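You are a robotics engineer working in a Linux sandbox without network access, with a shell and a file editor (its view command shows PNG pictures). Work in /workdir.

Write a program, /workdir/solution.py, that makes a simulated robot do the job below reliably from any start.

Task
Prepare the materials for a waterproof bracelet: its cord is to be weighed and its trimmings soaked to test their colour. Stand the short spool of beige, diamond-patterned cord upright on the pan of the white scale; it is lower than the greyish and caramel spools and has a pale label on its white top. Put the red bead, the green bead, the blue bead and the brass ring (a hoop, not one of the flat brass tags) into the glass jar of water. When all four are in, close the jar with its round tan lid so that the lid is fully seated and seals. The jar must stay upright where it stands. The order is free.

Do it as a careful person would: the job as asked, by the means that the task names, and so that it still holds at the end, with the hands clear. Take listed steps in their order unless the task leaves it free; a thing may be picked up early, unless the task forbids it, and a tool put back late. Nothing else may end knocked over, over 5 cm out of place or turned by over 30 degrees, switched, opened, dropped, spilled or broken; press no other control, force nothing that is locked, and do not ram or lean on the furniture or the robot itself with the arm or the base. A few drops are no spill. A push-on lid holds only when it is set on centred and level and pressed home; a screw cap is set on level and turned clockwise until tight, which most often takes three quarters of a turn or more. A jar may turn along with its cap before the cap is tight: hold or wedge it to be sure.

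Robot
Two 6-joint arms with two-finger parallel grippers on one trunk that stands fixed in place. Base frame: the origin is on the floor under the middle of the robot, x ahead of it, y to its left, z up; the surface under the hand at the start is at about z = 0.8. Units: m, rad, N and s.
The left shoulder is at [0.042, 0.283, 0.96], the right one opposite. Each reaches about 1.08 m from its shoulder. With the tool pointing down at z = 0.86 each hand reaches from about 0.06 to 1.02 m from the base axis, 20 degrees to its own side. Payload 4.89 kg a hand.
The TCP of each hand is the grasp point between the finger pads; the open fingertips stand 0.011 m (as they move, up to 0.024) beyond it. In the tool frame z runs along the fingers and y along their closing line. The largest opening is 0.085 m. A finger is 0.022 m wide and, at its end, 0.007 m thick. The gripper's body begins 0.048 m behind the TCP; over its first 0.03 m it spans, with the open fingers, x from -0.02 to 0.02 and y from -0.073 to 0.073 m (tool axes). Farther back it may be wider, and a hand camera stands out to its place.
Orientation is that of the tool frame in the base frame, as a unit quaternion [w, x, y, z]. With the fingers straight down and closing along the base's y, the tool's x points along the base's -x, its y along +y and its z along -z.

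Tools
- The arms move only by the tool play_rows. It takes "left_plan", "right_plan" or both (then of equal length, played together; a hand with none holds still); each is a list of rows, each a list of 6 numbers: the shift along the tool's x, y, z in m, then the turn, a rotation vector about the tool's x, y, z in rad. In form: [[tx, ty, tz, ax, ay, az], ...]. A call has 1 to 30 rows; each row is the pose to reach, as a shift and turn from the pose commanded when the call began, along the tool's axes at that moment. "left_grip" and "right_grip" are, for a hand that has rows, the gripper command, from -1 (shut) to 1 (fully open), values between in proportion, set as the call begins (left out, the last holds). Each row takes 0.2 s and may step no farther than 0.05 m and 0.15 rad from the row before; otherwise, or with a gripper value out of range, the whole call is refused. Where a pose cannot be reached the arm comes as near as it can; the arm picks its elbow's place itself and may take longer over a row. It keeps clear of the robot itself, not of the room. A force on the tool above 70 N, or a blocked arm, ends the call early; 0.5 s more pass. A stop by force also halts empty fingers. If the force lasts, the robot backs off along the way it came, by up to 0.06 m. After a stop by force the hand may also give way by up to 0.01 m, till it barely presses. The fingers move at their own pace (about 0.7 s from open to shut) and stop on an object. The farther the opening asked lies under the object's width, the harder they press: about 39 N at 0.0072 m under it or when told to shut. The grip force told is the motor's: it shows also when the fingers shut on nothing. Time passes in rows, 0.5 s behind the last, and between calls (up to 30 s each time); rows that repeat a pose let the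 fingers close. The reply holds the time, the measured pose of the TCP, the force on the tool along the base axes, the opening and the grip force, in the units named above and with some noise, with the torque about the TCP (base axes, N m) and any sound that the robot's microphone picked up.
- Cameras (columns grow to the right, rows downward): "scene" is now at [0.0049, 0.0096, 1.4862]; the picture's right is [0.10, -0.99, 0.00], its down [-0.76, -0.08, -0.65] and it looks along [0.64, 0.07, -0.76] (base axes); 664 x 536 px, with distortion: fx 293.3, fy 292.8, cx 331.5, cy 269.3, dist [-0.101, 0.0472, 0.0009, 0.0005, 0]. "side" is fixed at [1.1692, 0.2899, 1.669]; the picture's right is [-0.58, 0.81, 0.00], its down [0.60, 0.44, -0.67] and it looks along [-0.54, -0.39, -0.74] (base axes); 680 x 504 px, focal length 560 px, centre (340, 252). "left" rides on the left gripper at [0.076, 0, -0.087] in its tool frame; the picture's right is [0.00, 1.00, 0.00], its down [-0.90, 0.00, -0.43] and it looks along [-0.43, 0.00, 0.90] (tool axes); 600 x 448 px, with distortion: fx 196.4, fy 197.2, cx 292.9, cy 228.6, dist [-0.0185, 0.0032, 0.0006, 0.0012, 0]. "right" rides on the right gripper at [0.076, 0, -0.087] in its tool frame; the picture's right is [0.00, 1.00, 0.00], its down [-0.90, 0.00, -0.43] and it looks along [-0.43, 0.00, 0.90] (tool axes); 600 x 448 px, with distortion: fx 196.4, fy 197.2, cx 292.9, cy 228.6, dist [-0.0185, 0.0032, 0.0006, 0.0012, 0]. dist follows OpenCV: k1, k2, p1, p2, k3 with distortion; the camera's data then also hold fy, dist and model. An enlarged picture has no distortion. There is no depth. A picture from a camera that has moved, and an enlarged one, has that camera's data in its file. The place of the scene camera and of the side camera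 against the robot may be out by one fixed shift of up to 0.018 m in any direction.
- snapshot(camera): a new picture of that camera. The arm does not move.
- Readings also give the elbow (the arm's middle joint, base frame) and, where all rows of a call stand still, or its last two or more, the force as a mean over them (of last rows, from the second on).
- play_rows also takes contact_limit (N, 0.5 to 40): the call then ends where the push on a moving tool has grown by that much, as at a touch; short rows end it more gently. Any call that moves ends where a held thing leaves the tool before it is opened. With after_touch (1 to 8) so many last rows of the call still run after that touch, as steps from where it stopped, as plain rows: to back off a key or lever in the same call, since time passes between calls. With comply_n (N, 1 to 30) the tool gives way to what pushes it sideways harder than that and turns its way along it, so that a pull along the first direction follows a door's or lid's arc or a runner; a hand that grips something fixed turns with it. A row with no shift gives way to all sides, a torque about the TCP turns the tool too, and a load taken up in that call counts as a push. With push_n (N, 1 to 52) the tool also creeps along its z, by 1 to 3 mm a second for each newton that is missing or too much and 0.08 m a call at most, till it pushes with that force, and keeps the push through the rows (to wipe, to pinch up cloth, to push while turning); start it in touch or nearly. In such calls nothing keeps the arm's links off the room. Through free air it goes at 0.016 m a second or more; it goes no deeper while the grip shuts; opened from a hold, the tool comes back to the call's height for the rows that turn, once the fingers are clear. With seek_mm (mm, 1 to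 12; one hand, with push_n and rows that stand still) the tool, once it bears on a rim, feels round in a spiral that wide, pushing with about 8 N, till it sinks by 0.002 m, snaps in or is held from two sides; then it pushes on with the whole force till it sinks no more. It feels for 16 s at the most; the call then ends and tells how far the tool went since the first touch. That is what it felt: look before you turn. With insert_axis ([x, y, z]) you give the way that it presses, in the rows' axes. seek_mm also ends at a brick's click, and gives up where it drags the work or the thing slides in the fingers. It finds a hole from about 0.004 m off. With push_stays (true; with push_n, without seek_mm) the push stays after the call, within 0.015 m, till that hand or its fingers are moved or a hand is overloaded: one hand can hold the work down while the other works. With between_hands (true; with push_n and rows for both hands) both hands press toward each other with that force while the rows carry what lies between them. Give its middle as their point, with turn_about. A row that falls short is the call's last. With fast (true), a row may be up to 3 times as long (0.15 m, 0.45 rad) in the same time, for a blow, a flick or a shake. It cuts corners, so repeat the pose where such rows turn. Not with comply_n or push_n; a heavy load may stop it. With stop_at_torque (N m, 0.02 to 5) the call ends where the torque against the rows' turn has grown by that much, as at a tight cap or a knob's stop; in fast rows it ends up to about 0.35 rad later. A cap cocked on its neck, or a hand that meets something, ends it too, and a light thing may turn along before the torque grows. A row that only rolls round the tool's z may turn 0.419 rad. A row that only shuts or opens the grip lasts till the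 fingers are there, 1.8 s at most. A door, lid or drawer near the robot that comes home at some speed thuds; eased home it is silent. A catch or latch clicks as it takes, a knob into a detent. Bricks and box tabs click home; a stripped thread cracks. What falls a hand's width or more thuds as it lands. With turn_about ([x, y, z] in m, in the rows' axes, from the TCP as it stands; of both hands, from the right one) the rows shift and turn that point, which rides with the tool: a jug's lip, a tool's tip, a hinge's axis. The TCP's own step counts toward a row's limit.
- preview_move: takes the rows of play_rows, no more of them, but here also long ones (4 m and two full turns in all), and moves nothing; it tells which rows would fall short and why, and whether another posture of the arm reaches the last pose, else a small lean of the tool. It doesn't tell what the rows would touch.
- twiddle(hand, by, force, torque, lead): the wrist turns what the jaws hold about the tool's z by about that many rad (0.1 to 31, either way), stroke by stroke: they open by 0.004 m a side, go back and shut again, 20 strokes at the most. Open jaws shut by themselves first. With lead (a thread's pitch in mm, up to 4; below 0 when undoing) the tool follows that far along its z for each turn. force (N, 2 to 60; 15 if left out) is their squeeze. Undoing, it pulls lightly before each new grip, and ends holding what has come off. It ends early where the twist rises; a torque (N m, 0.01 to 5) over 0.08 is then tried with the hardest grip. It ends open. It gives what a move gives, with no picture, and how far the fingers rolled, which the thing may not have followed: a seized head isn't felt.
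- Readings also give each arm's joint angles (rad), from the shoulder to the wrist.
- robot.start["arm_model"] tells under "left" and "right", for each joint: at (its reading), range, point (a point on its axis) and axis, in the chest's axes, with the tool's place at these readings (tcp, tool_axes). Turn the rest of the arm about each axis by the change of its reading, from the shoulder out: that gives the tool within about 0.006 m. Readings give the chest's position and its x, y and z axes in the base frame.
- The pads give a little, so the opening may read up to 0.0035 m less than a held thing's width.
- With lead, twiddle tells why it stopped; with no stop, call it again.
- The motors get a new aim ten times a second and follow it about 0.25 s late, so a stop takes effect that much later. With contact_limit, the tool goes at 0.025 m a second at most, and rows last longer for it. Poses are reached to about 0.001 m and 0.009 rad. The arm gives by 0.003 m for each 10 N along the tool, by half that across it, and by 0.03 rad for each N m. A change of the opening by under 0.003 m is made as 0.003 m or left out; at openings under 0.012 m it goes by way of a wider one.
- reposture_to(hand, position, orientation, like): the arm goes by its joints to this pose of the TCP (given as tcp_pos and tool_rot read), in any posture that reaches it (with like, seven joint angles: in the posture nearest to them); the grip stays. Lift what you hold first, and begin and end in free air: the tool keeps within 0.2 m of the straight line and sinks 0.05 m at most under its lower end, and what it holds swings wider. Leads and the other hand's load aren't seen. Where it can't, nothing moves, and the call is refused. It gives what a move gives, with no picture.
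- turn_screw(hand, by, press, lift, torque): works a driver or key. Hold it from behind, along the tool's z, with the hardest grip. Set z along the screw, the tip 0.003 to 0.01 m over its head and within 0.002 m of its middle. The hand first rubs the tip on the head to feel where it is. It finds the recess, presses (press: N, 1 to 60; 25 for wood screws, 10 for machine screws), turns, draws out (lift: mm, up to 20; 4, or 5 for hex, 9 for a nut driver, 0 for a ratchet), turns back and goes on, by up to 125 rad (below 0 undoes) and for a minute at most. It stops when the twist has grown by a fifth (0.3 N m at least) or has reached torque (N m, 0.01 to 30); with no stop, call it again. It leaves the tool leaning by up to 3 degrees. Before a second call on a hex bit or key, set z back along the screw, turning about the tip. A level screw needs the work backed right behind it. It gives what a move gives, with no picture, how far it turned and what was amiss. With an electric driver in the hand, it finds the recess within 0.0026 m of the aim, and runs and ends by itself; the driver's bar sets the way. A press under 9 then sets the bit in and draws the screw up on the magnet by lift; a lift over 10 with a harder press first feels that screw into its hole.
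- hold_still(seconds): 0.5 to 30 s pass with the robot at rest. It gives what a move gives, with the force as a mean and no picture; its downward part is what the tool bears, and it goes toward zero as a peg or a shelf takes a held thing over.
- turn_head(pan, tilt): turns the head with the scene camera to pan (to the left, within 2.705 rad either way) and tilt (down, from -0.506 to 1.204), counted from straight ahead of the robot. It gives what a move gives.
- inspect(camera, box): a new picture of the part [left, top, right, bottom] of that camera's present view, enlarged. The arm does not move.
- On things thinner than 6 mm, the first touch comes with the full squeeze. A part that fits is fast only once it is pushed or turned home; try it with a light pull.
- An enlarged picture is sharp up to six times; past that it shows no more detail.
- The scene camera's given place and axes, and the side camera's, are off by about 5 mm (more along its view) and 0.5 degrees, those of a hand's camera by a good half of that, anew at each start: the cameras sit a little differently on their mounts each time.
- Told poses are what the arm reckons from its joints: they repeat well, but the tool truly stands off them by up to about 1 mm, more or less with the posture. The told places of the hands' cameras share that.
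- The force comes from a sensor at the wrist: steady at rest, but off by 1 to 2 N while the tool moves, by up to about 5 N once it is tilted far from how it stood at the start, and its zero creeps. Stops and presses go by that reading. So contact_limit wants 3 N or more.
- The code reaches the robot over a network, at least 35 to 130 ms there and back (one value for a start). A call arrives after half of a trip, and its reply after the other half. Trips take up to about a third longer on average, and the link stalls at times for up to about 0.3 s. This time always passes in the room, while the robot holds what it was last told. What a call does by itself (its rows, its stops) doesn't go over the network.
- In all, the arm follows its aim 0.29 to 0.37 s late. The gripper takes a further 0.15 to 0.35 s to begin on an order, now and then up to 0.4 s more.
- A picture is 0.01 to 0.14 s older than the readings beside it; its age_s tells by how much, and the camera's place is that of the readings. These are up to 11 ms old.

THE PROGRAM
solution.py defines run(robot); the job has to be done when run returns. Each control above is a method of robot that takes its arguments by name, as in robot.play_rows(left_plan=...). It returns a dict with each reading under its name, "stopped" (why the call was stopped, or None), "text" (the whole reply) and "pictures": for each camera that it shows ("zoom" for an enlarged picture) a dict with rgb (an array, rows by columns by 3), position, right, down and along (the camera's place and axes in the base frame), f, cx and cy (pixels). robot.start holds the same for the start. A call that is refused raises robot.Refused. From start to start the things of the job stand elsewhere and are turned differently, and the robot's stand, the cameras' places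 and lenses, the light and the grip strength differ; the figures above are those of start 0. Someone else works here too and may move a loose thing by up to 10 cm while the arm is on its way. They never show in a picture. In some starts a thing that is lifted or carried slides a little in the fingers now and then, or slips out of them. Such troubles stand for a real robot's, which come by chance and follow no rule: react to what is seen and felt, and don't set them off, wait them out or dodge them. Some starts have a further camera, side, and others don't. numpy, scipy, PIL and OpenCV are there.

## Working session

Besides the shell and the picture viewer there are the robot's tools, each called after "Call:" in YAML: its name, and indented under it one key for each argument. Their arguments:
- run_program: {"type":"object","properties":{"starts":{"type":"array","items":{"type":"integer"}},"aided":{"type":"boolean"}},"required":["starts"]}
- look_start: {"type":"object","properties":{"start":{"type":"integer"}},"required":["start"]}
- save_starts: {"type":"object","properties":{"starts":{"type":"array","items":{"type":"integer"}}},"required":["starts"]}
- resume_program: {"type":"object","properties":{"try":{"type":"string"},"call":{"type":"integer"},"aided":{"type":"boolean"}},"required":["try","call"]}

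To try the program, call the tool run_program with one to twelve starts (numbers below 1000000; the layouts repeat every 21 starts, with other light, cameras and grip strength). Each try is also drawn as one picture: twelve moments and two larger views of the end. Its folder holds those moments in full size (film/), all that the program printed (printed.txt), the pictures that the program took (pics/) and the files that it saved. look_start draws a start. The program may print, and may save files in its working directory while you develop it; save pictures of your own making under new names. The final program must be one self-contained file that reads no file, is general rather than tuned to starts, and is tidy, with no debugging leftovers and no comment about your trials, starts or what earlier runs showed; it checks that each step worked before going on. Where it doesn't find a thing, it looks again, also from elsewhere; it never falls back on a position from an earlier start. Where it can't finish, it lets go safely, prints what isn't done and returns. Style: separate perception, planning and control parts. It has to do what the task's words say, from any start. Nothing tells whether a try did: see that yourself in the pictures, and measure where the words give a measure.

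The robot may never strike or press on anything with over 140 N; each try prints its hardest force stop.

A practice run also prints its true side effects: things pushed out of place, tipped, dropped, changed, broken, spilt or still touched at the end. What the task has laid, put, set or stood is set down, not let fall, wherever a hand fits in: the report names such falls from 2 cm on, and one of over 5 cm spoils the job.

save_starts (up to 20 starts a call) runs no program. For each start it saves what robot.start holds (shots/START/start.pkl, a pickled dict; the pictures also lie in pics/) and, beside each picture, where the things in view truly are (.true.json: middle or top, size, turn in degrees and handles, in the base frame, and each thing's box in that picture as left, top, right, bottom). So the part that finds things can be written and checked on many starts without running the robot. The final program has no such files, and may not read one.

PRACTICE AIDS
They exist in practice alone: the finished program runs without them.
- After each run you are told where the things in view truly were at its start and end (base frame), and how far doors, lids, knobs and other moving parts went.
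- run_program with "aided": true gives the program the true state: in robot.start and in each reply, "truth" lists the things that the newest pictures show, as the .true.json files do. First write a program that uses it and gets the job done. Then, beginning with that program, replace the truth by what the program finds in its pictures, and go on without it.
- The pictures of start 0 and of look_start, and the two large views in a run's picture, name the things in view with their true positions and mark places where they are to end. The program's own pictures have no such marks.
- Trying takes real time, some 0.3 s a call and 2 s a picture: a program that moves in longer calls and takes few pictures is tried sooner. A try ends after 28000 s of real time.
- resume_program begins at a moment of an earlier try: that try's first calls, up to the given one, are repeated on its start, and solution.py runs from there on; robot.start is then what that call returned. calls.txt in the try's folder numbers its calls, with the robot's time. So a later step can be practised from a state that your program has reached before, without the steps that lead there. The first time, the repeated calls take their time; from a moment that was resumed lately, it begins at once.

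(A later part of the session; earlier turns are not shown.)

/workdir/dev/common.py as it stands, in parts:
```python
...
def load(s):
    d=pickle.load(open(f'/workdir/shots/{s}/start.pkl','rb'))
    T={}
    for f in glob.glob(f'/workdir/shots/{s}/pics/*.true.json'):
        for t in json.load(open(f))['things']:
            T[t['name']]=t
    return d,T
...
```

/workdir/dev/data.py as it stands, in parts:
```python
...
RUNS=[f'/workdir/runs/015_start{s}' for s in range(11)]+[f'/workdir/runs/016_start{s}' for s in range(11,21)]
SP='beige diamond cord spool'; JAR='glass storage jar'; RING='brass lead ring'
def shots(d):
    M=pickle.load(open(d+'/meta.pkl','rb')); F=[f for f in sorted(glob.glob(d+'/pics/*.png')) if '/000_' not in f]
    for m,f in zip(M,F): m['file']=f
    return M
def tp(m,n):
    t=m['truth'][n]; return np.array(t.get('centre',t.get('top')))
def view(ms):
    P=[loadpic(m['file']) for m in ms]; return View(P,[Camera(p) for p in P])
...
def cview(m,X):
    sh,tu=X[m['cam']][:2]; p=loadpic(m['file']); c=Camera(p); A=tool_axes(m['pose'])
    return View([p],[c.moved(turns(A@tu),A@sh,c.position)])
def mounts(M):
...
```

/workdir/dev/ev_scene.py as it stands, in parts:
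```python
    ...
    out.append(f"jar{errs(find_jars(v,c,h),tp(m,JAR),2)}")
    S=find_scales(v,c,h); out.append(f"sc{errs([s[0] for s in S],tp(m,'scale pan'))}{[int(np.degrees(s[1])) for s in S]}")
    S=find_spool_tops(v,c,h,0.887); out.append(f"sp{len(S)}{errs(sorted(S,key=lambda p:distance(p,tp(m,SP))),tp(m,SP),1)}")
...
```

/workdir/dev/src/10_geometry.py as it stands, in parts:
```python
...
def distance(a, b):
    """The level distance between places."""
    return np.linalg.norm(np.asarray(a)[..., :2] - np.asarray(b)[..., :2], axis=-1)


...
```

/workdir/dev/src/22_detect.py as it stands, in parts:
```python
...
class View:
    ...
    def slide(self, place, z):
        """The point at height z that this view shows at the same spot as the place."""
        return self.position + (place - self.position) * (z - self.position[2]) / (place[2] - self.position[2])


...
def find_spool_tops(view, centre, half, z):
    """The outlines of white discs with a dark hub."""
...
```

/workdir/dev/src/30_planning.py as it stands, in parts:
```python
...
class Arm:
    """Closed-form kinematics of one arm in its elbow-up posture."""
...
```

```bash
cd /workdir; for d in runs/009_start10 runs/010_start19 runs/011_start3 runs/012_start19 runs/013_start19; do echo "=== $d"; grep -n "def run" $d/solution.py; done; sed -n '/^def run/,$p' runs/011_start3/solution.py; cat runs/011_start3/log.txt; sed -n '/^def run/,$p' runs/010_start19/solution.py; cat runs/010_start19/log.txt
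```

```text
=== runs/009_start10
71:def run(robot):
=== runs/010_start19
90:def run(robot):
=== runs/011_start3
90:def run(robot):
=== runs/012_start19
313:def run(robot):
=== runs/013_start19
313:def run(robot):
def run(robot):
    b=Bot(robot)
    def T(n):
        for t in robot.snapshot(camera='side')['truth']:
            if n in t['name']: return np.array(t['centre']),t['yaw'],t['tilt']
    th=np.radians(35); w=0.05
    corner=np.array([0.011,0,tip(w)])
    def goal(c,z,gap):
        g={}
        for h,az in(('left',-np.pi/2),('right',np.pi/2)):
            R=toolR(az,th); d=np.array([np.cos(az),np.sin(az),0])
            g[h]=(np.array([c[0],c[1],z])-d*(np.sqrt(0.05**2-w*w/4)+gap)-R@corner,R)
        return g
    lid=T('lid')[0]; jar=T('jar')[0]
    o=move2(b,goal(lid,1.0,0.1),grip=G(w)); log(both(o))
    o=move2(b,goal(lid,0.88,0.015)); log(both(o))
    lid=T('lid')[0]; log(lid)
    o=move2(b,goal(lid,0.8185,0.012)); log(both(o))
    for gap in (0.001,-0.001,-0.003,-0.005):
        o=move2(b,goal(lid,0.8185,gap),step=0.004,hold=2); log(gap,both(o),T('lid'))
    zoom(b,'side',show(b,[]),lid,0.08)
    robot.snapshot(camera='left'); robot.snapshot(camera='right')
    o=move2(b,goal(lid,0.83,-0.005),step=0.004,hold=2); log(both(o),T('lid'))
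    o=move2(b,goal(lid,0.96,-0.005),step=0.015,hold=2); log(both(o),T('lid'))
    jar=T('jar')[0]
    o=move2(b,goal(jar,0.96,-0.005),step=0.015,hold=2); log(both(o),T('lid'))
    zoom(b,'side',show(b,[]),jar+[0,0,0.07],0.08)
    robot.snapshot(camera='left'); robot.snapshot(camera='right')
    for z in (0.936,0.932,0.930,0.928,0.926,0.924):
        o=move2(b,goal(jar,z,-0.005),step=0.005,hold=2); log(z,both(o),T('lid'),T('jar'))
        if o['left_force'][2]+o['right_force'][2]>8: break
    zoom(b,'side',show(b,[]),jar+[0,0,0.06],0.07)
    o=move2(b,goal(jar,z+0.002,0.015),step=0.005,hold=2); log(z,both(o),T('lid'),T('jar'))
    o=move2(b,goal(jar,1.05,0.15))
    zoom(b,'side',show(b,[]),jar+[0,0,0.06],0.07)
    h='left'
    b.move('right',[0.5,-0.3,1.15],DOWN)
    b.move(h,[jar[0],jar[1],1.0],DOWN,grip=G(0.05))
    o=b.move(h,[jar[0],jar[1],0.93],contact_limit=3,step=0.004); log(both(o),T('lid'))
    for n in (10,20,30,40):
        o=robot.play_rows(left_plan=[[0]*6]*10,push_n=n); b.last=o; log(n,both(o),T('lid'),T('jar'))
    b.sync(h)
    b.move(h,[jar[0],jar[1],1.05])
    zoom(b,'side',show(b,[]),jar+[0,0,0.06],0.07); log(T('lid'))
l: p=[0.5497, -0.1162, 1.0108] F=[-1.7, 0.1, 1.3] w=0.0504 r: p=[0.5496, -0.4447, 1.0108] F=[-0.5, -0.3, -0.3] w=0.0504 t=3.7 
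l: p=[0.5497, -0.201, 0.8912] F=[-1.1, 0.5, 1.3] w=0.0504 r: p=[0.5494, -0.3584, 0.891] F=[-0.6, -0.4, -0.5] w=0.0504 t=5.2 
[ 0.55  -0.28   0.813]
l: p=[0.5502, -0.2041, 0.8295] F=[-2.0, 0.3, 1.2] w=0.0504 r: p=[0.5495, -0.3559, 0.8297] F=[-0.7, -0.6, 0.3] w=0.0504 t=6.4 
0.001 l: p=[0.5495, -0.2148, 0.8293] F=[-1.5, 0.5, 1.4] w=0.0504 r: p=[0.5502, -0.3453, 0.8293] F=[-0.7, -0.6, -0.6] w=0.0504 t=8.1  (array([ 0.55 , -0.28 ,  0.813]), -90.0, 0)
-0.001 l: p=[0.5495, -0.2167, 0.8292] F=[-1.5, 0.4, 1.2] w=0.0504 r: p=[0.5495, -0.3433, 0.8296] F=[-0.1, -0.6, -0.9] w=0.0504 t=9.4  (array([ 0.55 , -0.28 ,  0.813]), -90.0, 0)
-0.003 l: p=[0.5492, -0.2178, 0.8293] F=[-2.4, 3.6, 1.6] w=0.0508 r: p=[0.5499, -0.3422, 0.8296] F=[0.5, -4.0, -1.0] w=0.0508 t=10.8  (array([ 0.55 , -0.28 ,  0.813]), -89.0, 0)
-0.005 l: p=[0.5501, -0.2183, 0.8291] F=[-3.2, 8.8, 2.0] w=0.0516 r: p=[0.5508, -0.3421, 0.8301] F=[1.1, -8.5, -0.6] w=0.0512 t=12.3  (array([ 0.55 , -0.28 ,  0.813]), -89.0, 0)
l: p=[0.5496, -0.2186, 0.8393] F=[-2.1, 7.4, 0.5] w=0.0516 r: p=[0.55, -0.3421, 0.8412] F=[0.2, -7.7, -0.5] w=0.0512 t=14.5  (array([ 0.55 , -0.28 ,  0.824]), -89.0, 1)
l: p=[0.5501, -0.2172, 0.9705] F=[-3.5, 10.8, 0.9] w=0.0472 r: p=[0.5509, -0.3436, 0.9721] F=[0.4, -11.6, -0.9] w=0.0496 t=18.4  (array([ 0.55 , -0.28 ,  0.953]), -88.0, 0)
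l: p=[0.7301, -0.072, 0.9707] F=[-3.7, 10.4, 1.0] w=0.0472 r: p=[0.7309, -0.1982, 0.9711] F=[1.5, -10.4, 0.0] w=0.0488 t=22.9  (array([ 0.73 , -0.135,  0.952]), -88.0, 1)
0.936 l: p=[0.7302, -0.0723, 0.9464] F=[-3.2, 10.5, 1.2] w=0.0472 r: p=[0.7309, -0.1986, 0.9476] F=[2.2, -10.5, 0.3] w=0.0488 t=25.4  (array([ 0.73 , -0.135,  0.928]), -88.0, 0) (array([ 0.73 , -0.135,  0.857]), 110.0, 0)
0.932 l: p=[0.73, -0.0719, 0.943] F=[-2.7, 9.0, 1.3] w=0.0472 r: p=[0.731, -0.1983, 0.9431] F=[1.1, -9.2, -0.4] w=0.0488 t=26.9  (array([ 0.73 , -0.135,  0.924]), -88.0, 1) (array([ 0.73 , -0.135,  0.857]), 110.0, 0)
0.93 l: p=[0.7303, -0.0721, 0.9404] F=[-3.3, 10.3, 1.3] w=0.0472 r: p=[0.7311, -0.1982, 0.941] F=[1.0, -10.7, 0.1] w=0.0488 t=28.4  (array([ 0.73 , -0.135,  0.922]), -88.0, 1) (array([ 0.73 , -0.135,  0.857]), 110.0, 0)
0.928 l: p=[0.7302, -0.0721, 0.9391] F=[-4.3, 10.3, 1.2] w=0.0472 r: p=[0.7309, -0.1985, 0.9392] F=[2.2, -10.8, 0.5] w=0.0488 t=29.9  (array([ 0.73 , -0.135,  0.92 ]), -88.0, 1) (array([ 0.73 , -0.135,  0.857]), 110.0, 0)
0.926 l: p=[0.7302, -0.0721, 0.9369] F=[-3.1, 10.3, 1.4] w=0.0472 r: p=[0.7311, -0.1985, 0.9377] F=[1.5, -10.8, 1.2] w=0.0488 t=31.4  (array([ 0.73 , -0.135,  0.919]), -88.0, 1) (array([ 0.73 , -0.135,  0.857]), 110.0, 0)
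0.924 l: p=[0.7303, -0.0723, 0.9361] F=[-3.8, 10.6, 3.9] w=0.0472 r: p=[0.7309, -0.1986, 0.9374] F=[2.4, -10.2, 4.1] w=0.0488 t=33.1  (array([ 0.73 , -0.135,  0.918]), -88.0, 0) (array([ 0.73 , -0.135,  0.857]), 110.0, 0)
0.924 l: p=[0.7293, -0.063, 0.9367] F=[-1.4, -0.2, 1.3] w=0.0496 r: p=[0.7303, -0.2066, 0.9364] F=[-1.1, 0.7, -0.7] w=0.0496 t=34.6 heard: snap | stopped in row 4 (left hand): the held thing left the tool; the commanded pose is now the measured one (array([ 0.73 , -0.135,  0.918]), -90.0, 0) (array([ 0.73 , -0.135,  0.857]), 110.0, 0)
l: p=[0.7298, -0.1351, 0.9519] F=[-0.5, 0.2, 1.4] w=0.0496 r: p=[0.4997, -0.2998, 1.1499] F=[-0.4, -0.4, -0.8] w=0.0496 t=46.7 stopped in row 14 (left hand): the force on the tool changed by as much as was asked; the commanded pose now lies on the row's line, as far along as the tool got (array([ 0.73 , -0.135,  0.918]), -90.0, 0)
10 l: p=[0.7297, -0.1352, 0.9517] F=[-0.4, 0.2, 10.8] w=0.0504 r: p=[0.4993, -0.2996, 1.15] F=[-0.4, -0.3, -0.7] w=0.0496 t=49.5  (array([ 0.73 , -0.135,  0.918]), -90.0, 0) (array([ 0.73 , -0.135,  0.857]), 110.0, 0)
20 l: p=[0.7299, -0.1346, 0.9509] F=[0.0, 1.4, 21.5] w=0.0528 r: p=[0.4991, -0.2996, 1.1501] F=[-0.4, -0.6, -0.8] w=0.0496 t=53.5  (array([ 0.73 , -0.135,  0.918]), -90.0, 0) (array([ 0.73 , -0.135,  0.857]), 110.0, 0)
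30 l: p=[0.7299, -0.1347, 0.9516] F=[-1.2, 2.0, 32.1] w=0.0496 r: p=[0.4987, -0.2996, 1.1502] F=[-0.6, 0.2, -1.3] w=0.0496 t=57.3  (array([ 0.73 , -0.135,  0.918]), -90.0, 0) (array([ 0.73 , -0.135,  0.857]), 110.0, 0)
40 l: p=[0.7298, -0.1343, 0.9506] F=[-1.5, 3.0, 41.6] w=0.0532 r: p=[0.4985, -0.2995, 1.1504] F=[-0.4, -0.1, -0.7] w=0.0496 t=60.1  (array([ 0.73 , -0.135,  0.918]), -90.0, 0) (array([ 0.73 , -0.135,  0.857]), 110.0, 0)
(array([ 0.73 , -0.135,  0.918]), -90.0, 0)
def run(robot):
    b=Bot(robot)
    def T(n):
        for t in robot.snapshot(camera='side')['truth']:
            if n in t['name']: return np.array(t['centre']),t['yaw'],t['tilt']
    th=np.radians(35); w=0.05
    corner=np.array([0.011,0,tip(w)])
    def goal(c,z,gap):
        g={}
        for h,az in(('left',-np.pi/2),('right',np.pi/2)):
            R=toolR(az,th); d=np.array([np.cos(az),np.sin(az),0])
            g[h]=(np.array([c[0],c[1],z])-d*(np.sqrt(0.05**2-w*w/4)+gap)-R@corner,R)
        return g
    lid=T('lid')[0]; jar=T('jar')[0]
    o=move2(b,goal(lid,1.0,0.1),grip=G(w)); log(both(o))
    o=move2(b,goal(lid,0.88,0.015)); log(both(o))
    lid=T('lid')[0]; log(lid)
    o=move2(b,goal(lid,0.8185,0.012)); log(both(o))
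    for gap in (0.001,-0.001,-0.003,-0.005):
        o=move2(b,goal(lid,0.8185,gap),step=0.004,hold=2); log(gap,both(o),T('lid'))
    zoom(b,'side',show(b,[]),lid,0.08)
    robot.snapshot(camera='left'); robot.snapshot(camera='right')
    o=move2(b,goal(lid,0.83,-0.005),step=0.004,hold=2); log(both(o),T('lid'))
    o=move2(b,goal(lid,0.96,-0.005),step=0.015,hold=2); log(both(o),T('lid'))
    jar=T('jar')[0]
    o=move2(b,goal(jar,0.96,-0.005),step=0.015,hold=2); log(both(o),T('lid'))
    zoom(b,'side',show(b,[]),jar+[0,0,0.07],0.08)
    robot.snapshot(camera='left'); robot.snapshot(camera='right')
    for z in (0.936,0.932,0.930,0.928,0.926,0.924):
        o=move2(b,goal(jar,z,-0.005),step=0.005,hold=2); log(z,both(o),T('lid'),T('jar'))
        if o['left_force'][2]+o['right_force'][2]>8: break
    zoom(b,'side',show(b,[]),jar+[0,0,0.06],0.07)
    o=move2(b,goal(jar,z+0.002,0.015),step=0.005,hold=2); log(z,both(o),T('lid'),T('jar'))
    o=move2(b,goal(jar,1.05,0.15))
    zoom(b,'side',show(b,[]),jar+[0,0,0.06],0.07)
    h='left'
    b.move('right',[0.5,-0.3,1.15],DOWN)
    b.move(h,[jar[0],jar[1],1.0],DOWN,grip=G(0.05))
    o=b.move(h,[jar[0],jar[1],0.93],contact_limit=3,step=0.004); log(both(o),T('lid'))
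    for n in (10,20,30,40):
        o=robot.play_rows(left_plan=[[0]*6]*10,push_n=n); b.last=o; log(n,both(o),T('lid'),T('jar'))
    b.sync(h)
    b.move(h,[jar[0],jar[1],1.05])
    zoom(b,'side',show(b,[]),jar+[0,0,0.06],0.07); log(T('lid'))
l: p=[0.5994, -0.0654, 1.011] F=[-1.2, 0.1, 1.6] w=0.0504 r: p=[0.6004, -0.3943, 1.0112] F=[-1.1, 1.4, 0.8] w=0.0504 t=3.6 
l: p=[0.6, -0.1501, 0.8913] F=[-0.9, 0.4, 1.9] w=0.0504 r: p=[0.5998, -0.3092, 0.8908] F=[-1.0, 1.5, 0.8] w=0.0504 t=5.2 
[ 0.6   -0.23   0.813]
l: p=[0.6009, -0.1486, 0.8582] F=[-4.1, 2.6, 57.8] w=0.0504 r: p=[0.6008, -0.3063, 0.8293] F=[-0.8, 1.6, 0.9] w=0.05 t=7.4 
0.001 l: p=[0.5999, -0.1579, 0.8586] F=[-12.7, 8.3, 59.5] w=0.0504 r: p=[0.6003, -0.2955, 0.8302] F=[-1.1, 0.9, 0.4] w=0.05 t=9.2  (array([ 0.6  , -0.23 ,  0.813]), -90.0, 0)
-0.001 l: p=[0.5989, -0.1612, 0.8587] F=[-14.1, 7.8, 58.4] w=0.0504 r: p=[0.6004, -0.2933, 0.8301] F=[-0.6, 1.1, 0.4] w=0.05 t=10.7  (array([ 0.6  , -0.23 ,  0.813]), -90.0, 0)
-0.003 l: p=[0.5986, -0.1638, 0.8586] F=[-16.0, 6.2, 58.7] w=0.0504 r: p=[0.6006, -0.2914, 0.83] F=[-1.0, 1.5, 0.4] w=0.0504 t=12.3  (array([ 0.601, -0.229,  0.813]), -90.0, 0)
-0.005 l: p=[0.5984, -0.1661, 0.8587] F=[-16.6, 5.0, 58.4] w=0.0504 r: p=[0.6007, -0.2892, 0.8301] F=[-1.4, 1.2, 0.6] w=0.0504 t=13.8  (array([ 0.601, -0.227,  0.813]), -91.0, 0)
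l: p=[0.5988, -0.1667, 0.8625] F=[-12.6, 4.8, 44.4] w=0.0504 r: p=[0.5997, -0.2887, 0.8413] F=[-1.0, 1.7, 0.6] w=0.0504 t=16.2  (array([ 0.601, -0.227,  0.813]), -91.0, 0)
l: p=[0.6, -0.1698, 0.9711] F=[-1.1, -0.4, 0.2] w=0.0504 r: p=[0.6002, -0.2899, 0.9709] F=[-0.4, 1.5, 0.0] w=0.0504 t=20.1  (array([ 0.601, -0.227,  0.813]), -91.0, 0)
l: p=[0.6475, 0.0057, 0.9709] F=[-0.8, 0.4, 1.5] w=0.0504 r: p=[0.6479, -0.1129, 0.971] F=[-0.7, 1.2, 0.7] w=0.0504 t=24.2  (array([ 0.601, -0.227,  0.813]), -91.0, 0)
0.936 l: p=[0.6482, 0.0057, 0.9469] F=[-0.7, -0.3, 1.9] w=0.0504 r: p=[0.6481, -0.113, 0.9466] F=[-1.1, 2.1, 0.8] w=0.05 t=27.0  (array([ 0.601, -0.227,  0.813]), -91.0, 0) (array([ 0.648, -0.054,  0.857]), -82.0, 0)
0.932 l: p=[0.6482, 0.0056, 0.943] F=[-0.2, 0.1, 1.2] w=0.0504 r: p=[0.6481, -0.1131, 0.9428] F=[-0.9, 1.6, 0.6] w=0.05 t=28.6  (array([ 0.601, -0.227,  0.813]), -91.0, 0) (array([ 0.648, -0.054,  0.857]), -82.0, 0)
0.93 l: p=[0.6481, 0.0055, 0.9409] F=[-0.2, 0.3, 2.1] w=0.0504 r: p=[0.648, -0.113, 0.9407] F=[-0.7, 1.6, 1.2] w=0.05 t=30.2  (array([ 0.601, -0.227,  0.813]), -91.0, 0) (array([ 0.648, -0.054,  0.857]), -82.0, 0)
0.928 l: p=[0.6482, 0.0054, 0.9389] F=[-0.8, 0.3, 1.7] w=0.0504 r: p=[0.648, -0.1133, 0.9387] F=[-0.8, 1.5, 0.5] w=0.05 t=31.8  (array([ 0.601, -0.227,  0.813]), -91.0, 0) (array([ 0.648, -0.054,  0.857]), -82.0, 0)
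0.926 l: p=[0.6481, 0.0053, 0.937] F=[-0.9, -0.1, 1.8] w=0.0504 r: p=[0.6478, -0.1131, 0.9367] F=[-1.3, 1.4, 0.7] w=0.05 t=33.4  (array([ 0.601, -0.227,  0.813]), -91.0, 0) (array([ 0.648, -0.054,  0.857]), -82.0, 0)
0.924 l: p=[0.6481, 0.0054, 0.935] F=[-0.7, -0.2, 2.6] w=0.0504 r: p=[0.6477, -0.1132, 0.9346] F=[-1.4, 1.6, 0.9] w=0.05 t=35.0  (array([ 0.601, -0.227,  0.813]), -91.0, 0) (array([ 0.648, -0.054,  0.857]), -82.0, 0)
0.924 l: p=[0.6478, 0.026, 0.9371] F=[-0.6, 0.0, 0.9] w=0.0504 r: p=[0.6481, -0.1335, 0.9368] F=[-1.2, 2.1, 0.1] w=0.0504 t=37.7  (array([ 0.601, -0.227,  0.813]), -91.0, 0) (array([ 0.648, -0.054,  0.857]), -82.0, 0)
l: p=[0.6478, -0.0537, 0.9298] F=[-0.1, -0.2, 1.6] w=0.0504 r: p=[0.5005, -0.2997, 1.1502] F=[-0.4, -0.5, 0.2] w=0.0504 t=51.1  (array([ 0.601, -0.227,  0.813]), -91.0, 0)
10 l: p=[0.6475, -0.0538, 0.9097] F=[-0.4, -0.4, 0.9] w=0.0504 r: p=[0.5004, -0.2997, 1.1502] F=[0.2, -0.4, 0.1] w=0.0504 t=53.9  (array([ 0.601, -0.227,  0.813]), -91.0, 0) (array([ 0.648, -0.054,  0.857]), -82.0, 0)
20 l: p=[0.6482, -0.0541, 0.8936] F=[-4.2, 0.8, 21.1] w=0.0504 r: p=[0.5001, -0.2996, 1.1506] F=[-0.1, -0.3, 0.1] w=0.0504 t=57.0  (array([ 0.601, -0.227,  0.813]), -91.0, 0) (array([ 0.648, -0.054,  0.857]), -82.0, 0)
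30 l: p=[0.6484, -0.0542, 0.8936] F=[-3.3, 1.3, 30.3] w=0.0504 r: p=[0.4999, -0.2995, 1.1506] F=[-0.4, -0.5, 0.2] w=0.0504 t=60.0  (array([ 0.601, -0.227,  0.813]), -91.0, 0) (array([ 0.648, -0.054,  0.857]), -82.0, 0)
40 l: p=[0.6485, -0.0542, 0.8936] F=[-5.1, 2.8, 39.9] w=0.0504 r: p=[0.4996, -0.2995, 1.1508] F=[-0.2, -0.4, 0.3] w=0.0504 t=62.9  (array([ 0.601, -0.227,  0.813]), -91.0, 0) (array([ 0.648, -0.054,  0.857]), -82.0, 0)
(array([ 0.601, -0.227,  0.813]), -91.0, 0)
```

```bash
cd /workdir; cat runs/013_start19/log.txt runs/014_start*/log.txt | cut -c1-260; cat runs/014_start12/printed.txt | head -30
```

```text
red bead right [0.57  0.13  0.808] [0.5681 0.1303 0.998  0.     0.     0.    ]
red bead right [0.57  0.13  0.808] [ 0.57    0.1294  0.8794 -0.002   0.      0.    ]
None [ 0.5701  0.1294  0.8255 -0.002   0.      0.    ] [-0.2 -0.2  0.4]
grip 0.0196 [0.1 0.1 0.1] 24.4 
None 0.0196
held [0.57  0.13  0.973] 0 [ 0.5699  0.1301  0.99   -0.002   0.      0.    ]
None 0.0196
None [ 0.6507 -0.0493  0.893   0.     -0.002  -0.004 ] [0.1 0.3 0.2]
open 0.0264 [0.  0.  0.2] 

after [ 0.651 -0.05   0.858] [ 0.65  -0.05   0.857] 35.9
green bead left [0.59  0.23  0.808] [ 0.5897  0.2303  0.9991 -0.      0.      0.002 ]
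green bead left [0.59  0.23  0.808] [ 0.5906  0.2301  0.8795 -0.      0.      0.    ]
None [0.5899 0.2301 0.8249 0.     0.     0.    ] [-0.4 -0.1  0.9]
grip 0.0196 [-0.3 -0.2  1.1] 23.9 
None 0.0196
held [0.59  0.23  0.973] 0 [ 0.5897  0.2299  0.9902 -0.      0.      0.    ]
None 0.0196
None [ 0.6505 -0.0495  0.9082  0.      0.      0.    ] [-0.2 -0.2  1.8]
open 0.0264 [-0.4 -0.5  1.9] 

after [ 0.65  -0.065  0.858] [ 0.65  -0.05   0.857] 69.6
blue bead right [0.53  0.03  0.808] [ 0.5318  0.029   0.9989  0.      0.     -0.002 ]
blue bead right [0.53  0.03  0.808] [0.5298 0.0301 0.8799 0.     0.     0.    ]
None [0.5304 0.0302 0.8256 0.     0.     0.    ] [ 0.2 -0.4  0.1]
grip 0.0196 [ 0.1 -0.2  0.7] 23.9 
None 0.0196
held [0.53  0.029 0.973] 0 [0.53   0.0295 0.9901 0.     0.     0.    ]
None 0.0196
None [ 0.6503 -0.0494  0.9333  0.      0.002   0.    ] [-0.1 -0.4 -0.1]
open 0.0264 [0.  0.2 0. ] 

after [ 0.638 -0.058  0.857] [ 0.65  -0.05   0.857] 102.4
brass lead ring right [ 0.52  -0.11   0.802] [ 0.5202 -0.1089  0.9998 -0.      0.002   0.002 ]
brass lead ring right [ 0.52  -0.11   0.802] [ 0.5204 -0.1105  0.8792  0.      0.      0.    ]
None [ 0.5204 -0.1103  0.8252  0.      0.      0.    ] [0.3 0.3 0.7]
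grip 0.0236 [1.  0.4 5.4] 0.2 
None 0.0236
held [ 0.52  -0.11   0.802] 0 [ 0.5204 -0.1098  0.9875 -0.     -0.004  -0.006 ]
None 0.0236
None [ 0.6503 -0.05    0.9032  0.      0.002   0.    ] [ 0.  -0.1  0.5]
open 0.0384 [ 0.1 -0.3  0.5] 

after [ 0.52  -0.11   0.802] [ 0.65  -0.05   0.857] 132.2
stopped in row 8 (left hand): the force on the tool changed by as much as was asked; the commanded pose now lies on the row's line, as far along as the tool got [ 0.5109  0.0935  0.8216  0.      0.     -0.006 ] [-0.1 -0.2  0.9] expected 0.8224 stopped in row 8
[ 0.5109  0.0937  0.8227  0.      0.     -0.008 ] [-0.3  0.   0.1]
grip 0.0296 [0.4 0.2 0.8] 29.0 [ 0.511   0.0937  0.8231  0.      0.     -0.008 ]
None 0.0296
held [0.511 0.092 0.949] 1 [ 0.5108  0.0921  0.9702 -0.     -0.006   0.    ]
None 0.0296
None [ 0.8964  0.1376  0.9029 -0.      0.002   0.    ] [-0.4 -0.1  0. ]
open 0.0356 [-0.5 -0.2 -0.2] 

[0.896 0.139 0.807] [0.896 0.137 0.857] 36.6 63.50598359107971
left n=99 f=-1 az=-84 rel=357 th=45 d=0.004 bank=0 sink=8.9 fs=[-0.3  0.   0.2] w=0.0416 fg=[0.6 0.4 0.4] fl=[-0.2 -0.2 -2. ] w1=0.0416 z=0.858,0.858 tilt=0,0 w2=0.0416 None None
left n=93 f=1 az=48 rel=130 th=45 d=0.006 bank=0 sink=9.0 fs=[ 0.5 -0.2  1.3] w=0.042 fg=[ 1.1 -1.2  1.8] fl=[ 0.2  0.1 -2.4] w1=0.042 z=0.858,0.858 tilt=0,0 w2=0.042 None None
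left n=61 f=-1 az=-48 rel=33 th=40 d=0.004 bank=0.1 sink=7.8 fs=[-0.3  0.5  0.7] w=0.042 fg=[-0.8 -0.4  2.6] fl=[-0.4  0.  -0.2] w1=0.0304 z=0.849,0.843 tilt=7,0 w2=0.0304 stopped in row 6 (left hand): the held thing left the tool; the commanded pose is now th
left n=80 f=1 az=16 rel=97 th=40 d=0.003 bank=0.1 sink=9.0 fs=[-1.2  0.4  0.3] w=0.0416 fg=[-0.3  0.4  1.8] fl=[-0.6  0.  -2.2] w1=0.0412 z=0.857,0.856 tilt=2,2 w2=0.0412 None None
left n=53 f=1 az=-28 rel=52 th=45 d=0.005 bank=0.1 sink=8.3 fs=[-0.2 -0.4  0.5] w=0.0424 fg=[-0.4 -0.5  0.1] fl=[-0.1 -0.1 -2. ] w1=0.0424 z=0.858,0.858 tilt=0,0 w2=0.0424 None None
left n=94 f=-1 az=-64 rel=17 th=45 d=0.005 bank=0 sink=8.1 fs=[0.  0.3 0.3] w=0.042 fg=[-0.7  0.1  2.1] fl=[-0.1 -0.1 -2.8] w1=0.042 z=0.858,0.857 tilt=0,0 w2=0.042 None None
left n=92 f=1 az=56 rel=136 th=45 d=0.004 bank=0.05 sink=8.9 fs=[0.  0.2 0.7] w=0.042 fg=[-0.5  0.6  0.3] fl=[-0.4  0.2 -2. ] w1=0.042 z=0.858,0.858 tilt=0,0 w2=0.042 None None
left n=40 f=-1 az=-68 rel=13 th=45 d=0.003 bank=0.15 sink=8.2 fs=[ 1.  -0.5  0.1] w=0.0416 fg=[-0.1 -0.2  0.8] fl=[ 0.  -0.4 -2.4] w1=0.0416 z=0.857,0.857 tilt=0,1 w2=0.0416 None None
341.1 584.4722893238068
stopped in row 8 (right hand): the force on the tool changed by as much as was asked; the commanded pose now lies on the row's line, as far along as the tool got [ 0.52   -0.1102  0.8219  0.      0.      0.    ] [0.3 0.6 1.2] expected 0.8224 stopped in row 8 (
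[ 0.5198 -0.1102  0.823   0.      0.      0.    ] [0.2 0.4 0. ]
grip 0.03 [ 0.2 -0.1  1.6] 27.5 [ 0.52   -0.1101  0.8236  0.      0.     -0.006 ]
None 0.03
held [ 0.519 -0.11   0.948] 1 [ 0.5195 -0.1103  0.9699  0.     -0.004   0.004 ]
None 0.03
None [ 0.6505 -0.0499  0.9033 -0.      0.006  -0.008 ] [-0.2 -0.4  0.3]
open 0.0348 [ 0.  -0.3  0.3] 

[ 0.652 -0.049  0.807] [ 0.65  -0.05   0.857] 36.5 66.991708278656
left n=104 f=-1 az=-92 rel=351 th=40 d=0.004 bank=0 sink=7.4 fs=[-1.4  1.2  0.9] w=0.042 fg=[-0.7  0.4  1.1] fl=[-0.1  0.8 -2.3] w1=0.0412 z=0.857,0.857 tilt=2,2 w2=0.0412 None None
left n=104 f=-1 az=36 rel=119 th=45 d=0.006 bank=0 sink=7.4 fs=[0.8 0.  0.4] w=0.0416 fg=[ 1.2 -0.1  1.8] fl=[ 0.5 -0.3 -2. ] w1=0.0416 z=0.857,0.857 tilt=1,1 w2=0.0416 None None
left n=83 f=1 az=40 rel=123 th=40 d=0.004 bank=0.1 sink=7.6 fs=[ 0.7 -0.4  0.4] w=0.042 fg=[ 0.4 -0.2  0.9] fl=[-0.5  0.  -2.6] w1=0.042 z=0.858,0.858 tilt=0,0 w2=0.042 None None
left n=84 f=-1 az=-80 rel=3 th=40 d=0.003 bank=0.1 sink=7.6 fs=[0.3 0.  0.6] w=0.042 fg=[1.4 0.6 2.5] fl=[ 0.7 -0.1 -1.9] w1=0.042 z=0.858,0.858 tilt=0,0 w2=0.042 None None
left n=79 f=-1 az=28 rel=111 th=40 d=0.005 bank=0.1 sink=8.0 fs=[-0.4  0.1  0.2] w=0.0424 fg=[ 1.1 -0.4  0.9] fl=[ 0.6 -0.2 -3.9] w1=0.0424 z=0.858,0.857 tilt=0,0 w2=0.0424 None None
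left n=109 f=1 az=12 rel=98 th=40 d=0.005 bank=0 sink=8.1 fs=[ 0.1 -0.2  0.6] w=0.0428 fg=[ 0.2 -0.6  1.6] fl=[-0.5  0.  -0.1] w1=0.0296 z=0.843,0.843 tilt=0,0 w2=0.0296 stopped in row 6 (left hand): the held thing left the tool; the commanded pose is now the 
left n=100 f=1 az=-80 rel=6 th=45 d=0.004 bank=0.05 sink=8.0 fs=[ 0.4 -1.  -0.6] w=0.042 fg=[-0.2 -0.9  0. ] fl=[-0.4 -0.6 -2.6] w1=0.042 z=0.858,0.858 tilt=0,1 w2=0.042 None None
left n=76 f=-1 az=-92 rel=354 th=40 d=0.003 bank=0.15 sink=7.5 fs=[ 0.6  1.  -1.4] w=0.0416 fg=[ 0.1  0.1 -0.3] fl=[-0.1 -0.5 -3. ] w1=0.0416 z=0.858,0.857 tilt=0,0 w2=0.0416 None None
328.5 532.1926641464233
stopped in row 8 (right hand): the force on the tool changed by as much as was asked; the commanded pose now lies on the row's line, as far along as the tool got [ 0.6118 -0.012   0.8222  0.      0.     -0.002 ] [0.3 0.3 0.9] expected 0.8224 stopped in row 8 (
[ 0.6117 -0.0119  0.8233 -0.      0.      0.006 ] [0.2 0.4 0.3]
grip 0.0296 [0.2 0.4 0.6] 34.8 [ 0.6118 -0.0121  0.8239 -0.      0.      0.006 ]
None 0.0296
held [ 0.612 -0.012  0.948] 1 [ 0.6116 -0.0122  0.9698  0.      0.004   0.    ]
None 0.0296
None [ 0.8195 -0.1608  0.9032  0.      0.      0.    ] [0.2 0.3 0.5]
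open 0.0355 [0.5 0.1 0.5] 

[ 0.82  -0.161  0.807] [ 0.819 -0.161  0.857] 37.1 65.10545802116394
right n=83 f=-1 az=52 rel=143 th=40 d=0.004 bank=0 sink=7.8 fs=[ 0.  -1.   0.9] w=0.042 fg=[ 0.3 -1.4  0.7] fl=[ 0.2 -0.4 -2.2] w1=0.0411 z=0.856,0.843 tilt=2,0 w2=0.0304 None stopped in row 4 (right hand): the held thing left the tool; the commanded pose is n
right n=81 f=1 az=-4 rel=87 th=40 d=0.006 bank=0 sink=7.7 fs=[ 0.1 -0.1  0.7] w=0.0432 fg=[0.4 1.  2.5] fl=[-0.3  0.2 -0.4] w1=0.0296 z=0.843,0.843 tilt=0,0 w2=0.0296 stopped in row 6 (right hand): the held thing left the tool; the commanded pose is now the me
right n=83 f=1 az=-12 rel=77 th=45 d=0.004 bank=0.1 sink=7.8 fs=[-0.2 -0.5  0.7] w=0.0428 fg=[ 0.6 -0.5  1.7] fl=[ 0.2 -0.1 -1.1] w1=0.0296 z=0.843,0.843 tilt=0,0 w2=0.0296 stopped in row 6 (right hand): the held thing left the tool; the commanded pose is now 
right n=86 f=1 az=32 rel=121 th=40 d=0.003 bank=0.1 sink=7.5 fs=[ 1.  -0.5  1.1] w=0.0417 fg=[ 0.9 -0.8  1. ] fl=[ 0.3  0.  -2.2] w1=0.0417 z=0.858,0.858 tilt=0,0 w2=0.0417 None None
right n=86 f=1 az=32 rel=120 th=40 d=0.005 bank=0.1 sink=7.1 fs=[-0.5 -0.2  0.3] w=0.0417 fg=[-0.1  0.   2.3] fl=[ 0.1  0.4 -2.3] w1=0.0417 z=0.856,0.856 tilt=1,1 w2=0.0417 None None
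right n=81 f=-1 az=60 rel=150 th=45 d=0.005 bank=0 sink=8.1 fs=[-0.1 -0.5 -0.1] w=0.0428 fg=[-0.1 -0.5  0.7] fl=[-0.4 -0.3 -3.4] w1=0.0408 z=0.854,0.843 tilt=5,0 w2=0.0299 None stopped in row 4 (right hand): the held thing left the tool; the commanded pose is 
right n=77 f=-1 az=56 rel=145 th=40 d=0.004 bank=0.05 sink=7.3 fs=[-0.1 -0.4  0.9] w=0.0423 fg=[ 1.1 -0.6  2.1] fl=[ 0.   0.1 -1.8] w1=0.0411 z=0.855,0.855 tilt=3,3 w2=0.0411 None None
right n=81 f=-1 az=-28 rel=61 th=45 d=0.003 bank=0.15 sink=6.3 fs=[0.1 0.3 0.4] w=0.042 fg=[0.3 0.2 0.6] fl=[-0.3  0.5 -2.6] w1=0.042 z=0.858,0.858 tilt=0,0 w2=0.042 None None
312.5 526.6382133960724
```

```bash
cd /workdir; python3 - <<'E'
import sys; sys.path.insert(0,'dev')
from data import *
d,T=load(0)
print(d.keys()); print(d['arm_model']['left']['range']); A=Arm('left',d); print(vars(A))
E
grep -h "bead\|ring" runs/012_start19/printed.txt | head -20; tail -30 runs/011_start3/calls.txt | cut -c1-220
```

```text
dict_keys(['stopped', 'text', 'time', 'left_tcp_pos', 'left_tool_rot', 'left_force', 'left_moment', 'left_grip_width', 'left_gripper_force', 'left_joint angles', 'left_elbow', 'right_tcp_pos', 'right_tool_rot', 'right_force', 'right_moment', 'right_grip_width', 'right_gripper_force', 'right_joint angles', 'right_elbow', 'chest position', 'chest axes', 'head pan, tilt', 'pictures', 'arm_model'])
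[[-2.96706, 2.96706], [-1.65806, 1.95477], [0.0, 0.0], [0.03491, 2.86234], [-1.15192, 4.76475], [-2.96706, 2.96706], [-3.05433, 3.05433]]
{'side': 1.0, 'base': array([0.06, 0.42, 0.96]), 'upper': np.float64(0.42495967681208907), 'fore': np.float64(0.3920464083403601), 'offset': np.float64(0.13398938), 'link': np.float64(0.10001033000000002), 'tool': np.float64(0.24206898), 'roll_limit': np.float64(2.93433)}
46 33.1 s snapshot
47 33.2 s snapshot
48 33.3 s snapshot
49 33.4 s inspect
50 34.6 s play_rows
51 34.7 s snapshot
52 34.8 s snapshot
53 36.5 s play_rows
54 36.5 s snapshot
55 36.6 s inspect
56 39.9 s play_rows
57 43.2 s play_rows
58 46.7 s play_rows
59 46.8 s snapshot
60 49.5 s play_rows
61 49.6 s snapshot
62 49.7 s snapshot
63 53.5 s play_rows
64 53.6 s snapshot
65 53.7 s snapshot
66 57.3 s play_rows
67 57.4 s snapshot
68 57.4 s snapshot
69 60.1 s play_rows
70 60.2 s snapshot
71 60.3 s snapshot
72 61.7 s play_rows
73 61.8 s snapshot
74 61.8 s inspect
75 61.9 s snapshot
```

```bash
cd /workdir; cat > dev/ev_obs.py <<'E'
from data import *
NOM=dict(pink=(.778,.168),white=(.797,.316),red=(.995,.218),car=(1.067,.048),o1=(1.117,.158),o2=(1.055,.329),o3=(.95,.38))
for d in RUNS:
    M=shots(d); X=mounts(M)
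    for m in M:
        if m['label'] in('spools','spools2'):
            off=tp(m,'scale pan')[:2]-[.878,-.325]; sp=tp(m,SP)
            t=time.time(); v=cview(m,X); C=find_spool_tops(v,sp,0.3,0.913); t=time.time()-t
            out=[]
            for n,p in NOM.items():
                p=np.array(p)+off
                if n=='pink' and 'pink camouflage cord spool' in m['truth']: p=tp(m,'pink camouflage cord spool')[:2]
                c=min(C,key=lambda c:distance(c.middle,p))
                out.append(f"{n}:{np.round((c.middle[:2]-p)*1e3).astype(int).tolist()}r{c.radius*1e3:.0f}" if distance(c.middle,p)<.04 else n+':--')
            print(d[-7:],m['label'][-2:],m['cam'][0],len(C),' '.join(out).replace(', ',','),f'{t:.1f}')
E
cd dev; python3 ev_obs.py
```

```text
_start0 ls l 7 pink:[-1,0]r46 white:-- red:-- car:[-1,-1]r50 o1:[-1,-2]r48 o2:-- o3:-- 0.2
_start0 s2 l 5 pink:-- white:-- red:-- car:[-2,0]r50 o1:[-1,-2]r48 o2:[-26,-17]r44 o3:-- 0.2
_start1 ls l 9 pink:[-1,1]r46 white:[2,-3]r49 red:[-1,-2]r48 car:-- o1:[-1,-1]r48 o2:[-13,-22]r43 o3:-- 0.2
_start1 s2 l 6 pink:-- white:-- red:[-2,-2]r47 car:[-1,1]r51 o1:[0,-1]r49 o2:-- o3:-- 0.2
_start2 ls l 8 pink:[0,1]r46 white:-- red:-- car:[-1,1]r51 o1:[-1,0]r48 o2:-- o3:-- 0.2
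_start2 s2 l 4 pink:-- white:-- red:-- car:[-2,1]r50 o1:[-1,0]r48 o2:-- o3:-- 0.1
_start3 ls l 9 pink:[-2,0]r47 white:[1,-3]r49 red:[-2,-2]r47 car:-- o1:[-3,-1]r48 o2:[-15,-23]r42 o3:-- 0.2
_start3 s2 l 6 pink:-- white:-- red:[-3,-2]r47 car:[-2,1]r51 o1:[-2,-1]r48 o2:-- o3:-- 0.2
_start4 ls r 10 pink:[0,1]r46 white:-- red:[-2,-2]r47 car:[-2,0]r50 o1:[-1,-2]r48 o2:[-22,-21]r43 o3:-- 0.2
_start4 s2 r 6 pink:-- white:-- red:[-4,-3]r46 car:[-3,0]r49 o1:[-2,-3]r48 o2:-- o3:-- 0.2
_start5 ls l 8 pink:[-1,0]r46 white:[1,-5]r49 red:[-1,-3]r47 car:[-1,0]r50 o1:[-1,-1]r48 o2:[-13,-27]r43 o3:-- 0.2
_start5 s2 l 4 pink:-- white:-- red:-- car:[-1,0]r50 o1:[-1,-2]r48 o2:-- o3:-- 0.2
_start6 ls l 9 pink:[-2,0]r47 white:[-1,-4]r49 red:[-3,-3]r48 car:[-4,0]r50 o1:[-4,-2]r48 o2:-- o3:-- 0.2
_start6 s2 l 5 pink:-- white:-- red:-- car:[-4,0]r50 o1:[-3,-1]r48 o2:-- o3:-- 0.2
_start7 ls l 6 pink:[-1,-3]r43 white:-- red:-- car:[0,-1]r50 o1:[1,-3]r48 o2:-- o3:-- 0.2
_start7 s2 l 4 pink:-- white:-- red:-- car:[0,-1]r50 o1:[1,-3]r48 o2:-- o3:-- 0.2
_start8 ls l 9 pink:[-1,-1]r46 white:[0,-5]r49 red:[-3,-3]r47 car:[-3,0]r50 o1:[-3,-1]r48 o2:[39,9]r43 o3:-- 0.2
_start8 s2 l 4 pink:-- white:-- red:-- car:[-3,0]r50 o1:[-4,-3]r48 o2:-- o3:-- 0.2
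_start9 ls l 9 pink:[0,-1]r46 white:[0,-4]r48 red:[-2,-1]r48 car:[-2,2]r50 o1:[-1,1]r48 o2:[-15,-20]r43 o3:-- 0.2
_start9 s2 l 4 pink:-- white:-- red:-- car:[-2,2]r50 o1:[-2,1]r48 o2:-- o3:-- 0.2
start10 ls l 9 pink:[-1,0]r47 white:[0,-4]r49 red:[-3,-3]r47 car:[-3,0]r50 o1:[-3,-1]r48 o2:-- o3:-- 0.2
start10 s2 l 3 pink:-- white:-- red:-- car:[-3,1]r50 o1:-- o2:-- o3:-- 0.1
start11 ls l 10 pink:[-1,-1]r46 white:[1,-4]r49 red:[-2,-2]r48 car:[-3,1]r50 o1:[-2,-1]r48 o2:-- o3:-- 0.2
start11 s2 l 6 pink:[-2,-2]r47 white:-- red:-- car:[-2,1]r50 o1:[-1,-2]r48 o2:-- o3:-- 0.2
start12 ls l 8 pink:[0,-2]r46 white:[0,-6]r49 red:[-3,-2]r48 car:[-2,1]r50 o1:[-2,-1]r48 o2:[-16,-20]r43 o3:-- 0.2
start12 s2 l 6 pink:-- white:-- red:[-4,-3]r47 car:[-4,2]r50 o1:[-4,-1]r48 o2:[-25,-15]r48 o3:-- 0.2
start13 ls l 8 pink:-- white:-- red:[-2,-2]r48 car:[-2,0]r50 o1:[-2,-1]r48 o2:-- o3:-- 0.2
start13 s2 l 5 pink:-- white:-- red:-- car:[-2,1]r50 o1:[-1,-1]r48 o2:-- o3:-- 0.2
start14 ls l 7 pink:[0,1]r47 white:[2,-3]r50 red:[-1,-2]r48 car:[-2,1]r50 o1:[-2,-1]r48 o2:[-14,-26]r43 o3:-- 0.2
start14 s2 l 5 pink:[-7,1]r43 white:-- red:-- car:[-2,1]r51 o1:[-2,-1]r48 o2:-- o3:-- 0.2
start15 ls l 8 pink:[0,1]r46 white:[2,-4]r48 red:[-1,-2]r47 car:[-2,3]r49 o1:[-1,0]r48 o2:[-13,-25]r44 o3:-- 0.2
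start15 s2 l 5 pink:-- white:-- red:[-2,-4]r46 car:[-1,0]r50 o1:[-1,-2]r48 o2:-- o3:-- 0.2
start16 ls l 8 pink:[-2,1]r47 white:[-1,-3]r49 red:[-3,-1]r48 car:[-3,1]r51 o1:[-4,1]r48 o2:-- o3:-- 0.2
start16 s2 l 5 pink:-- white:-- red:-- car:[-3,3]r51 o1:[-4,0]r48 o2:-- o3:-- 0.2
start17 ls l 7 pink:[1,0]r45 white:-- red:-- car:[0,0]r51 o1:[0,-2]r48 o2:-- o3:-- 0.2
start17 s2 l 4 pink:-- white:-- red:-- car:[-1,0]r50 o1:[0,-2]r48 o2:-- o3:-- 0.2
start18 ls l 8 pink:[-1,1]r46 white:-- red:-- car:[-1,0]r51 o1:[-1,-1]r48 o2:-- o3:-- 0.2
start18 s2 l 6 pink:-- white:-- red:-- car:[-2,2]r50 o1:[-1,0]r48 o2:-- o3:-- 0.2
start19 ls l 12 pink:[0,0]r46 white:[1,-2]r49 red:[-1,-1]r48 car:[-1,1]r51 o1:[-1,-1]r48 o2:-- o3:-- 0.3
start19 s2 l 6 pink:-- white:-- red:[8,-4]r42 car:[-2,2]r50 o1:[-2,-1]r48 o2:-- o3:-- 0.2
start20 ls l 7 pink:[1,0]r46 white:-- red:-- car:[0,0]r51 o1:[1,-1]r48 o2:-- o3:-- 0.2
start20 s2 l 4 pink:-- white:-- red:-- car:[-1,1]r51 o1:[1,-2]r49 o2:-- o3:-- 0.2
```

```bash
cd /workdir; cat > dev/ev_obs2.py <<'E'
from data import *
NOM=dict(pink=(.778,.168),white=(.797,.313),red=(.993,.216),car=(1.065,.048),o1=(1.115,.157))
for d in RUNS:
    M=shots(d); ms=[m for m in M if m['label']=='tile']; m=ms[-1]
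    off=tp(m,'scale pan')[:2]-[.878,-.325]; sp=tp(m,SP)
    v=view(ms); t=time.time(); C=find_spool_tops(v,np.array([.7,0]),np.array([.45,.6]),0.913); t=time.time()-t
    b=min(C,key=lambda c:distance(v.slide(c.middle,.885),sp)); sh=sp[:2]-v.slide(b.middle,.885)[:2]
    out=[]
    for n,p in NOM.items():
        p=np.array(p)+off
        c=min(C,key=lambda c:distance(c.middle[:2]+sh,p))
        out.append(f"{n}:{np.round((c.middle[:2]+sh-p)*1e3).astype(int).tolist()}r{c.radius*1e3:.0f}" if distance(c.middle[:2]+sh,p)<.04 else n+':--')
    print(d[-7:],len(C),np.round(sh*1e3),' '.join(out).replace(', ',','),f'{t:.1f}', [np.round(c.middle[:2]+sh-off,2).tolist() for c in C if c.middle[0]+sh[0]-off[0]<1.0 and min(distance(c.middle[:2]+sh-off,p) for p in NOM.values())>.04 and c is not b])
E
cd dev; python3 ev_obs2.py
```

```text
_start0 9 [-21.   3.] pink:[3,3]r46 white:[-2,8]r50 red:[0,4]r49 car:[2,-1]r51 o1:[7,2]r50 0.4 [[0.9, 0.34]]
_start1 10 [-25.  -6.] pink:[1,3]r47 white:[-5,9]r51 red:[1,4]r49 car:[5,-3]r52 o1:[10,1]r50 0.4 [[0.9, 0.34], [0.71, 0.3]]
_start2 9 [-1.  1.] pink:[5,0]r45 white:[-2,0]r49 red:[-5,0]r47 car:[-4,-1]r49 o1:[-2,-1]r48 0.4 [[0.9, 0.33]]
_start3 13 [-5. -2.] pink:[1,2]r47 white:[-6,7]r51 red:[0,4]r49 car:[5,-1]r51 o1:[8,2]r50 0.4 [[0.9, 0.34]]
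_start4 8 [-7. -8.] pink:[2,0]r46 white:[-7,3]r50 red:[-5,4]r48 car:[0,2]r50 o1:-- 0.4 [[0.89, 0.34]]
_start5 13 [-3.  4.] pink:[3,3]r46 white:[-5,4]r50 red:[-4,5]r48 car:[1,2]r50 o1:[2,3]r49 0.4 [[0.9, 0.34], [0.59, 0.26]]
_start6 9 [-28.   2.] pink:[-2,6]r47 white:[-8,10]r51 red:[-1,7]r49 car:[5,0]r51 o1:[8,4]r50 0.4 [[0.9, 0.34]]
_start7 9 [-18.   4.] pink:[1,3]r47 white:[-5,4]r50 red:[-2,3]r48 car:[2,0]r51 o1:[5,1]r50 0.4 [[0.9, 0.33]]
_start8 9 [-33.  -4.] pink:[-6,5]r48 white:[-11,8]r51 red:[-3,5]r49 car:[2,-2]r52 o1:[7,2]r51 0.4 [[0.9, 0.34]]
_start9 12 [-14.  -2.] pink:[2,1]r46 white:[-5,1]r50 red:[-4,2]r47 car:[0,0]r50 o1:[2,1]r49 0.4 [[0.9, 0.33], [0.87, -0.13]]
start10 12 [-19.  -6.] pink:[-1,5]r47 white:[-9,7]r50 red:[-3,6]r48 car:[3,2]r51 o1:[5,4]r50 0.4 [[0.9, 0.34]]
start11 11 [ 2. -4.] pink:[2,2]r46 white:[-5,4]r50 red:[-1,3]r48 car:[3,-1]r50 o1:[5,1]r49 0.5 [[0.9, 0.33]]
start12 7 [-26.   3.] pink:[1,3]r47 white:[-6,6]r51 red:[-1,3]r49 car:[2,-2]r51 o1:-- 0.4 [[0.9, 0.33]]
start13 10 [-16.   3.] pink:[1,1]r47 white:[-7,4]r50 red:[-2,3]r48 car:[3,-2]r50 o1:[6,1]r49 0.5 [[0.9, 0.34], [0.86, -0.12]]
start14 12 [ -5. -13.] pink:[6,2]r46 white:[1,5]r50 red:[1,3]r48 car:[0,-1]r50 o1:[5,1]r49 0.5 [[0.9, 0.34], [0.73, 0.3]]
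start15 10 [-27. -11.] pink:[0,3]r47 white:[-7,7]r50 red:[-2,6]r48 car:[3,0]r51 o1:[7,4]r50 0.5 [[0.9, 0.34], [0.72, 0.31]]
start16 9 [-30.  -5.] pink:[-2,3]r47 white:[-8,7]r51 red:[-1,6]r50 car:[5,-1]r52 o1:[9,3]r51 0.4 [[0.9, 0.34]]
start17 8 [-32.  -7.] pink:[2,5]r47 white:[-3,10]r51 red:[1,6]r49 car:[4,-1]r51 o1:-- 0.4 [[0.9, 0.34]]
start18 11 [-4. -1.] pink:[3,2]r46 white:[-5,5]r50 red:[-4,4]r47 car:[0,0]r50 o1:[2,1]r49 0.5 [[0.9, 0.34]]
start19 10 [-8. -0.] pink:[5,1]r46 white:[-1,4]r50 red:[-1,2]r48 car:[-2,-1]r50 o1:[2,0]r49 0.5 [[0.9, 0.34], [0.71, 0.3]]
start20 8 [-44.   3.] pink:[-1,6]r47 white:[-6,10]r51 red:[1,6]r49 car:[6,-3]r52 o1:-- 0.4 [[0.9, 0.34]]
```

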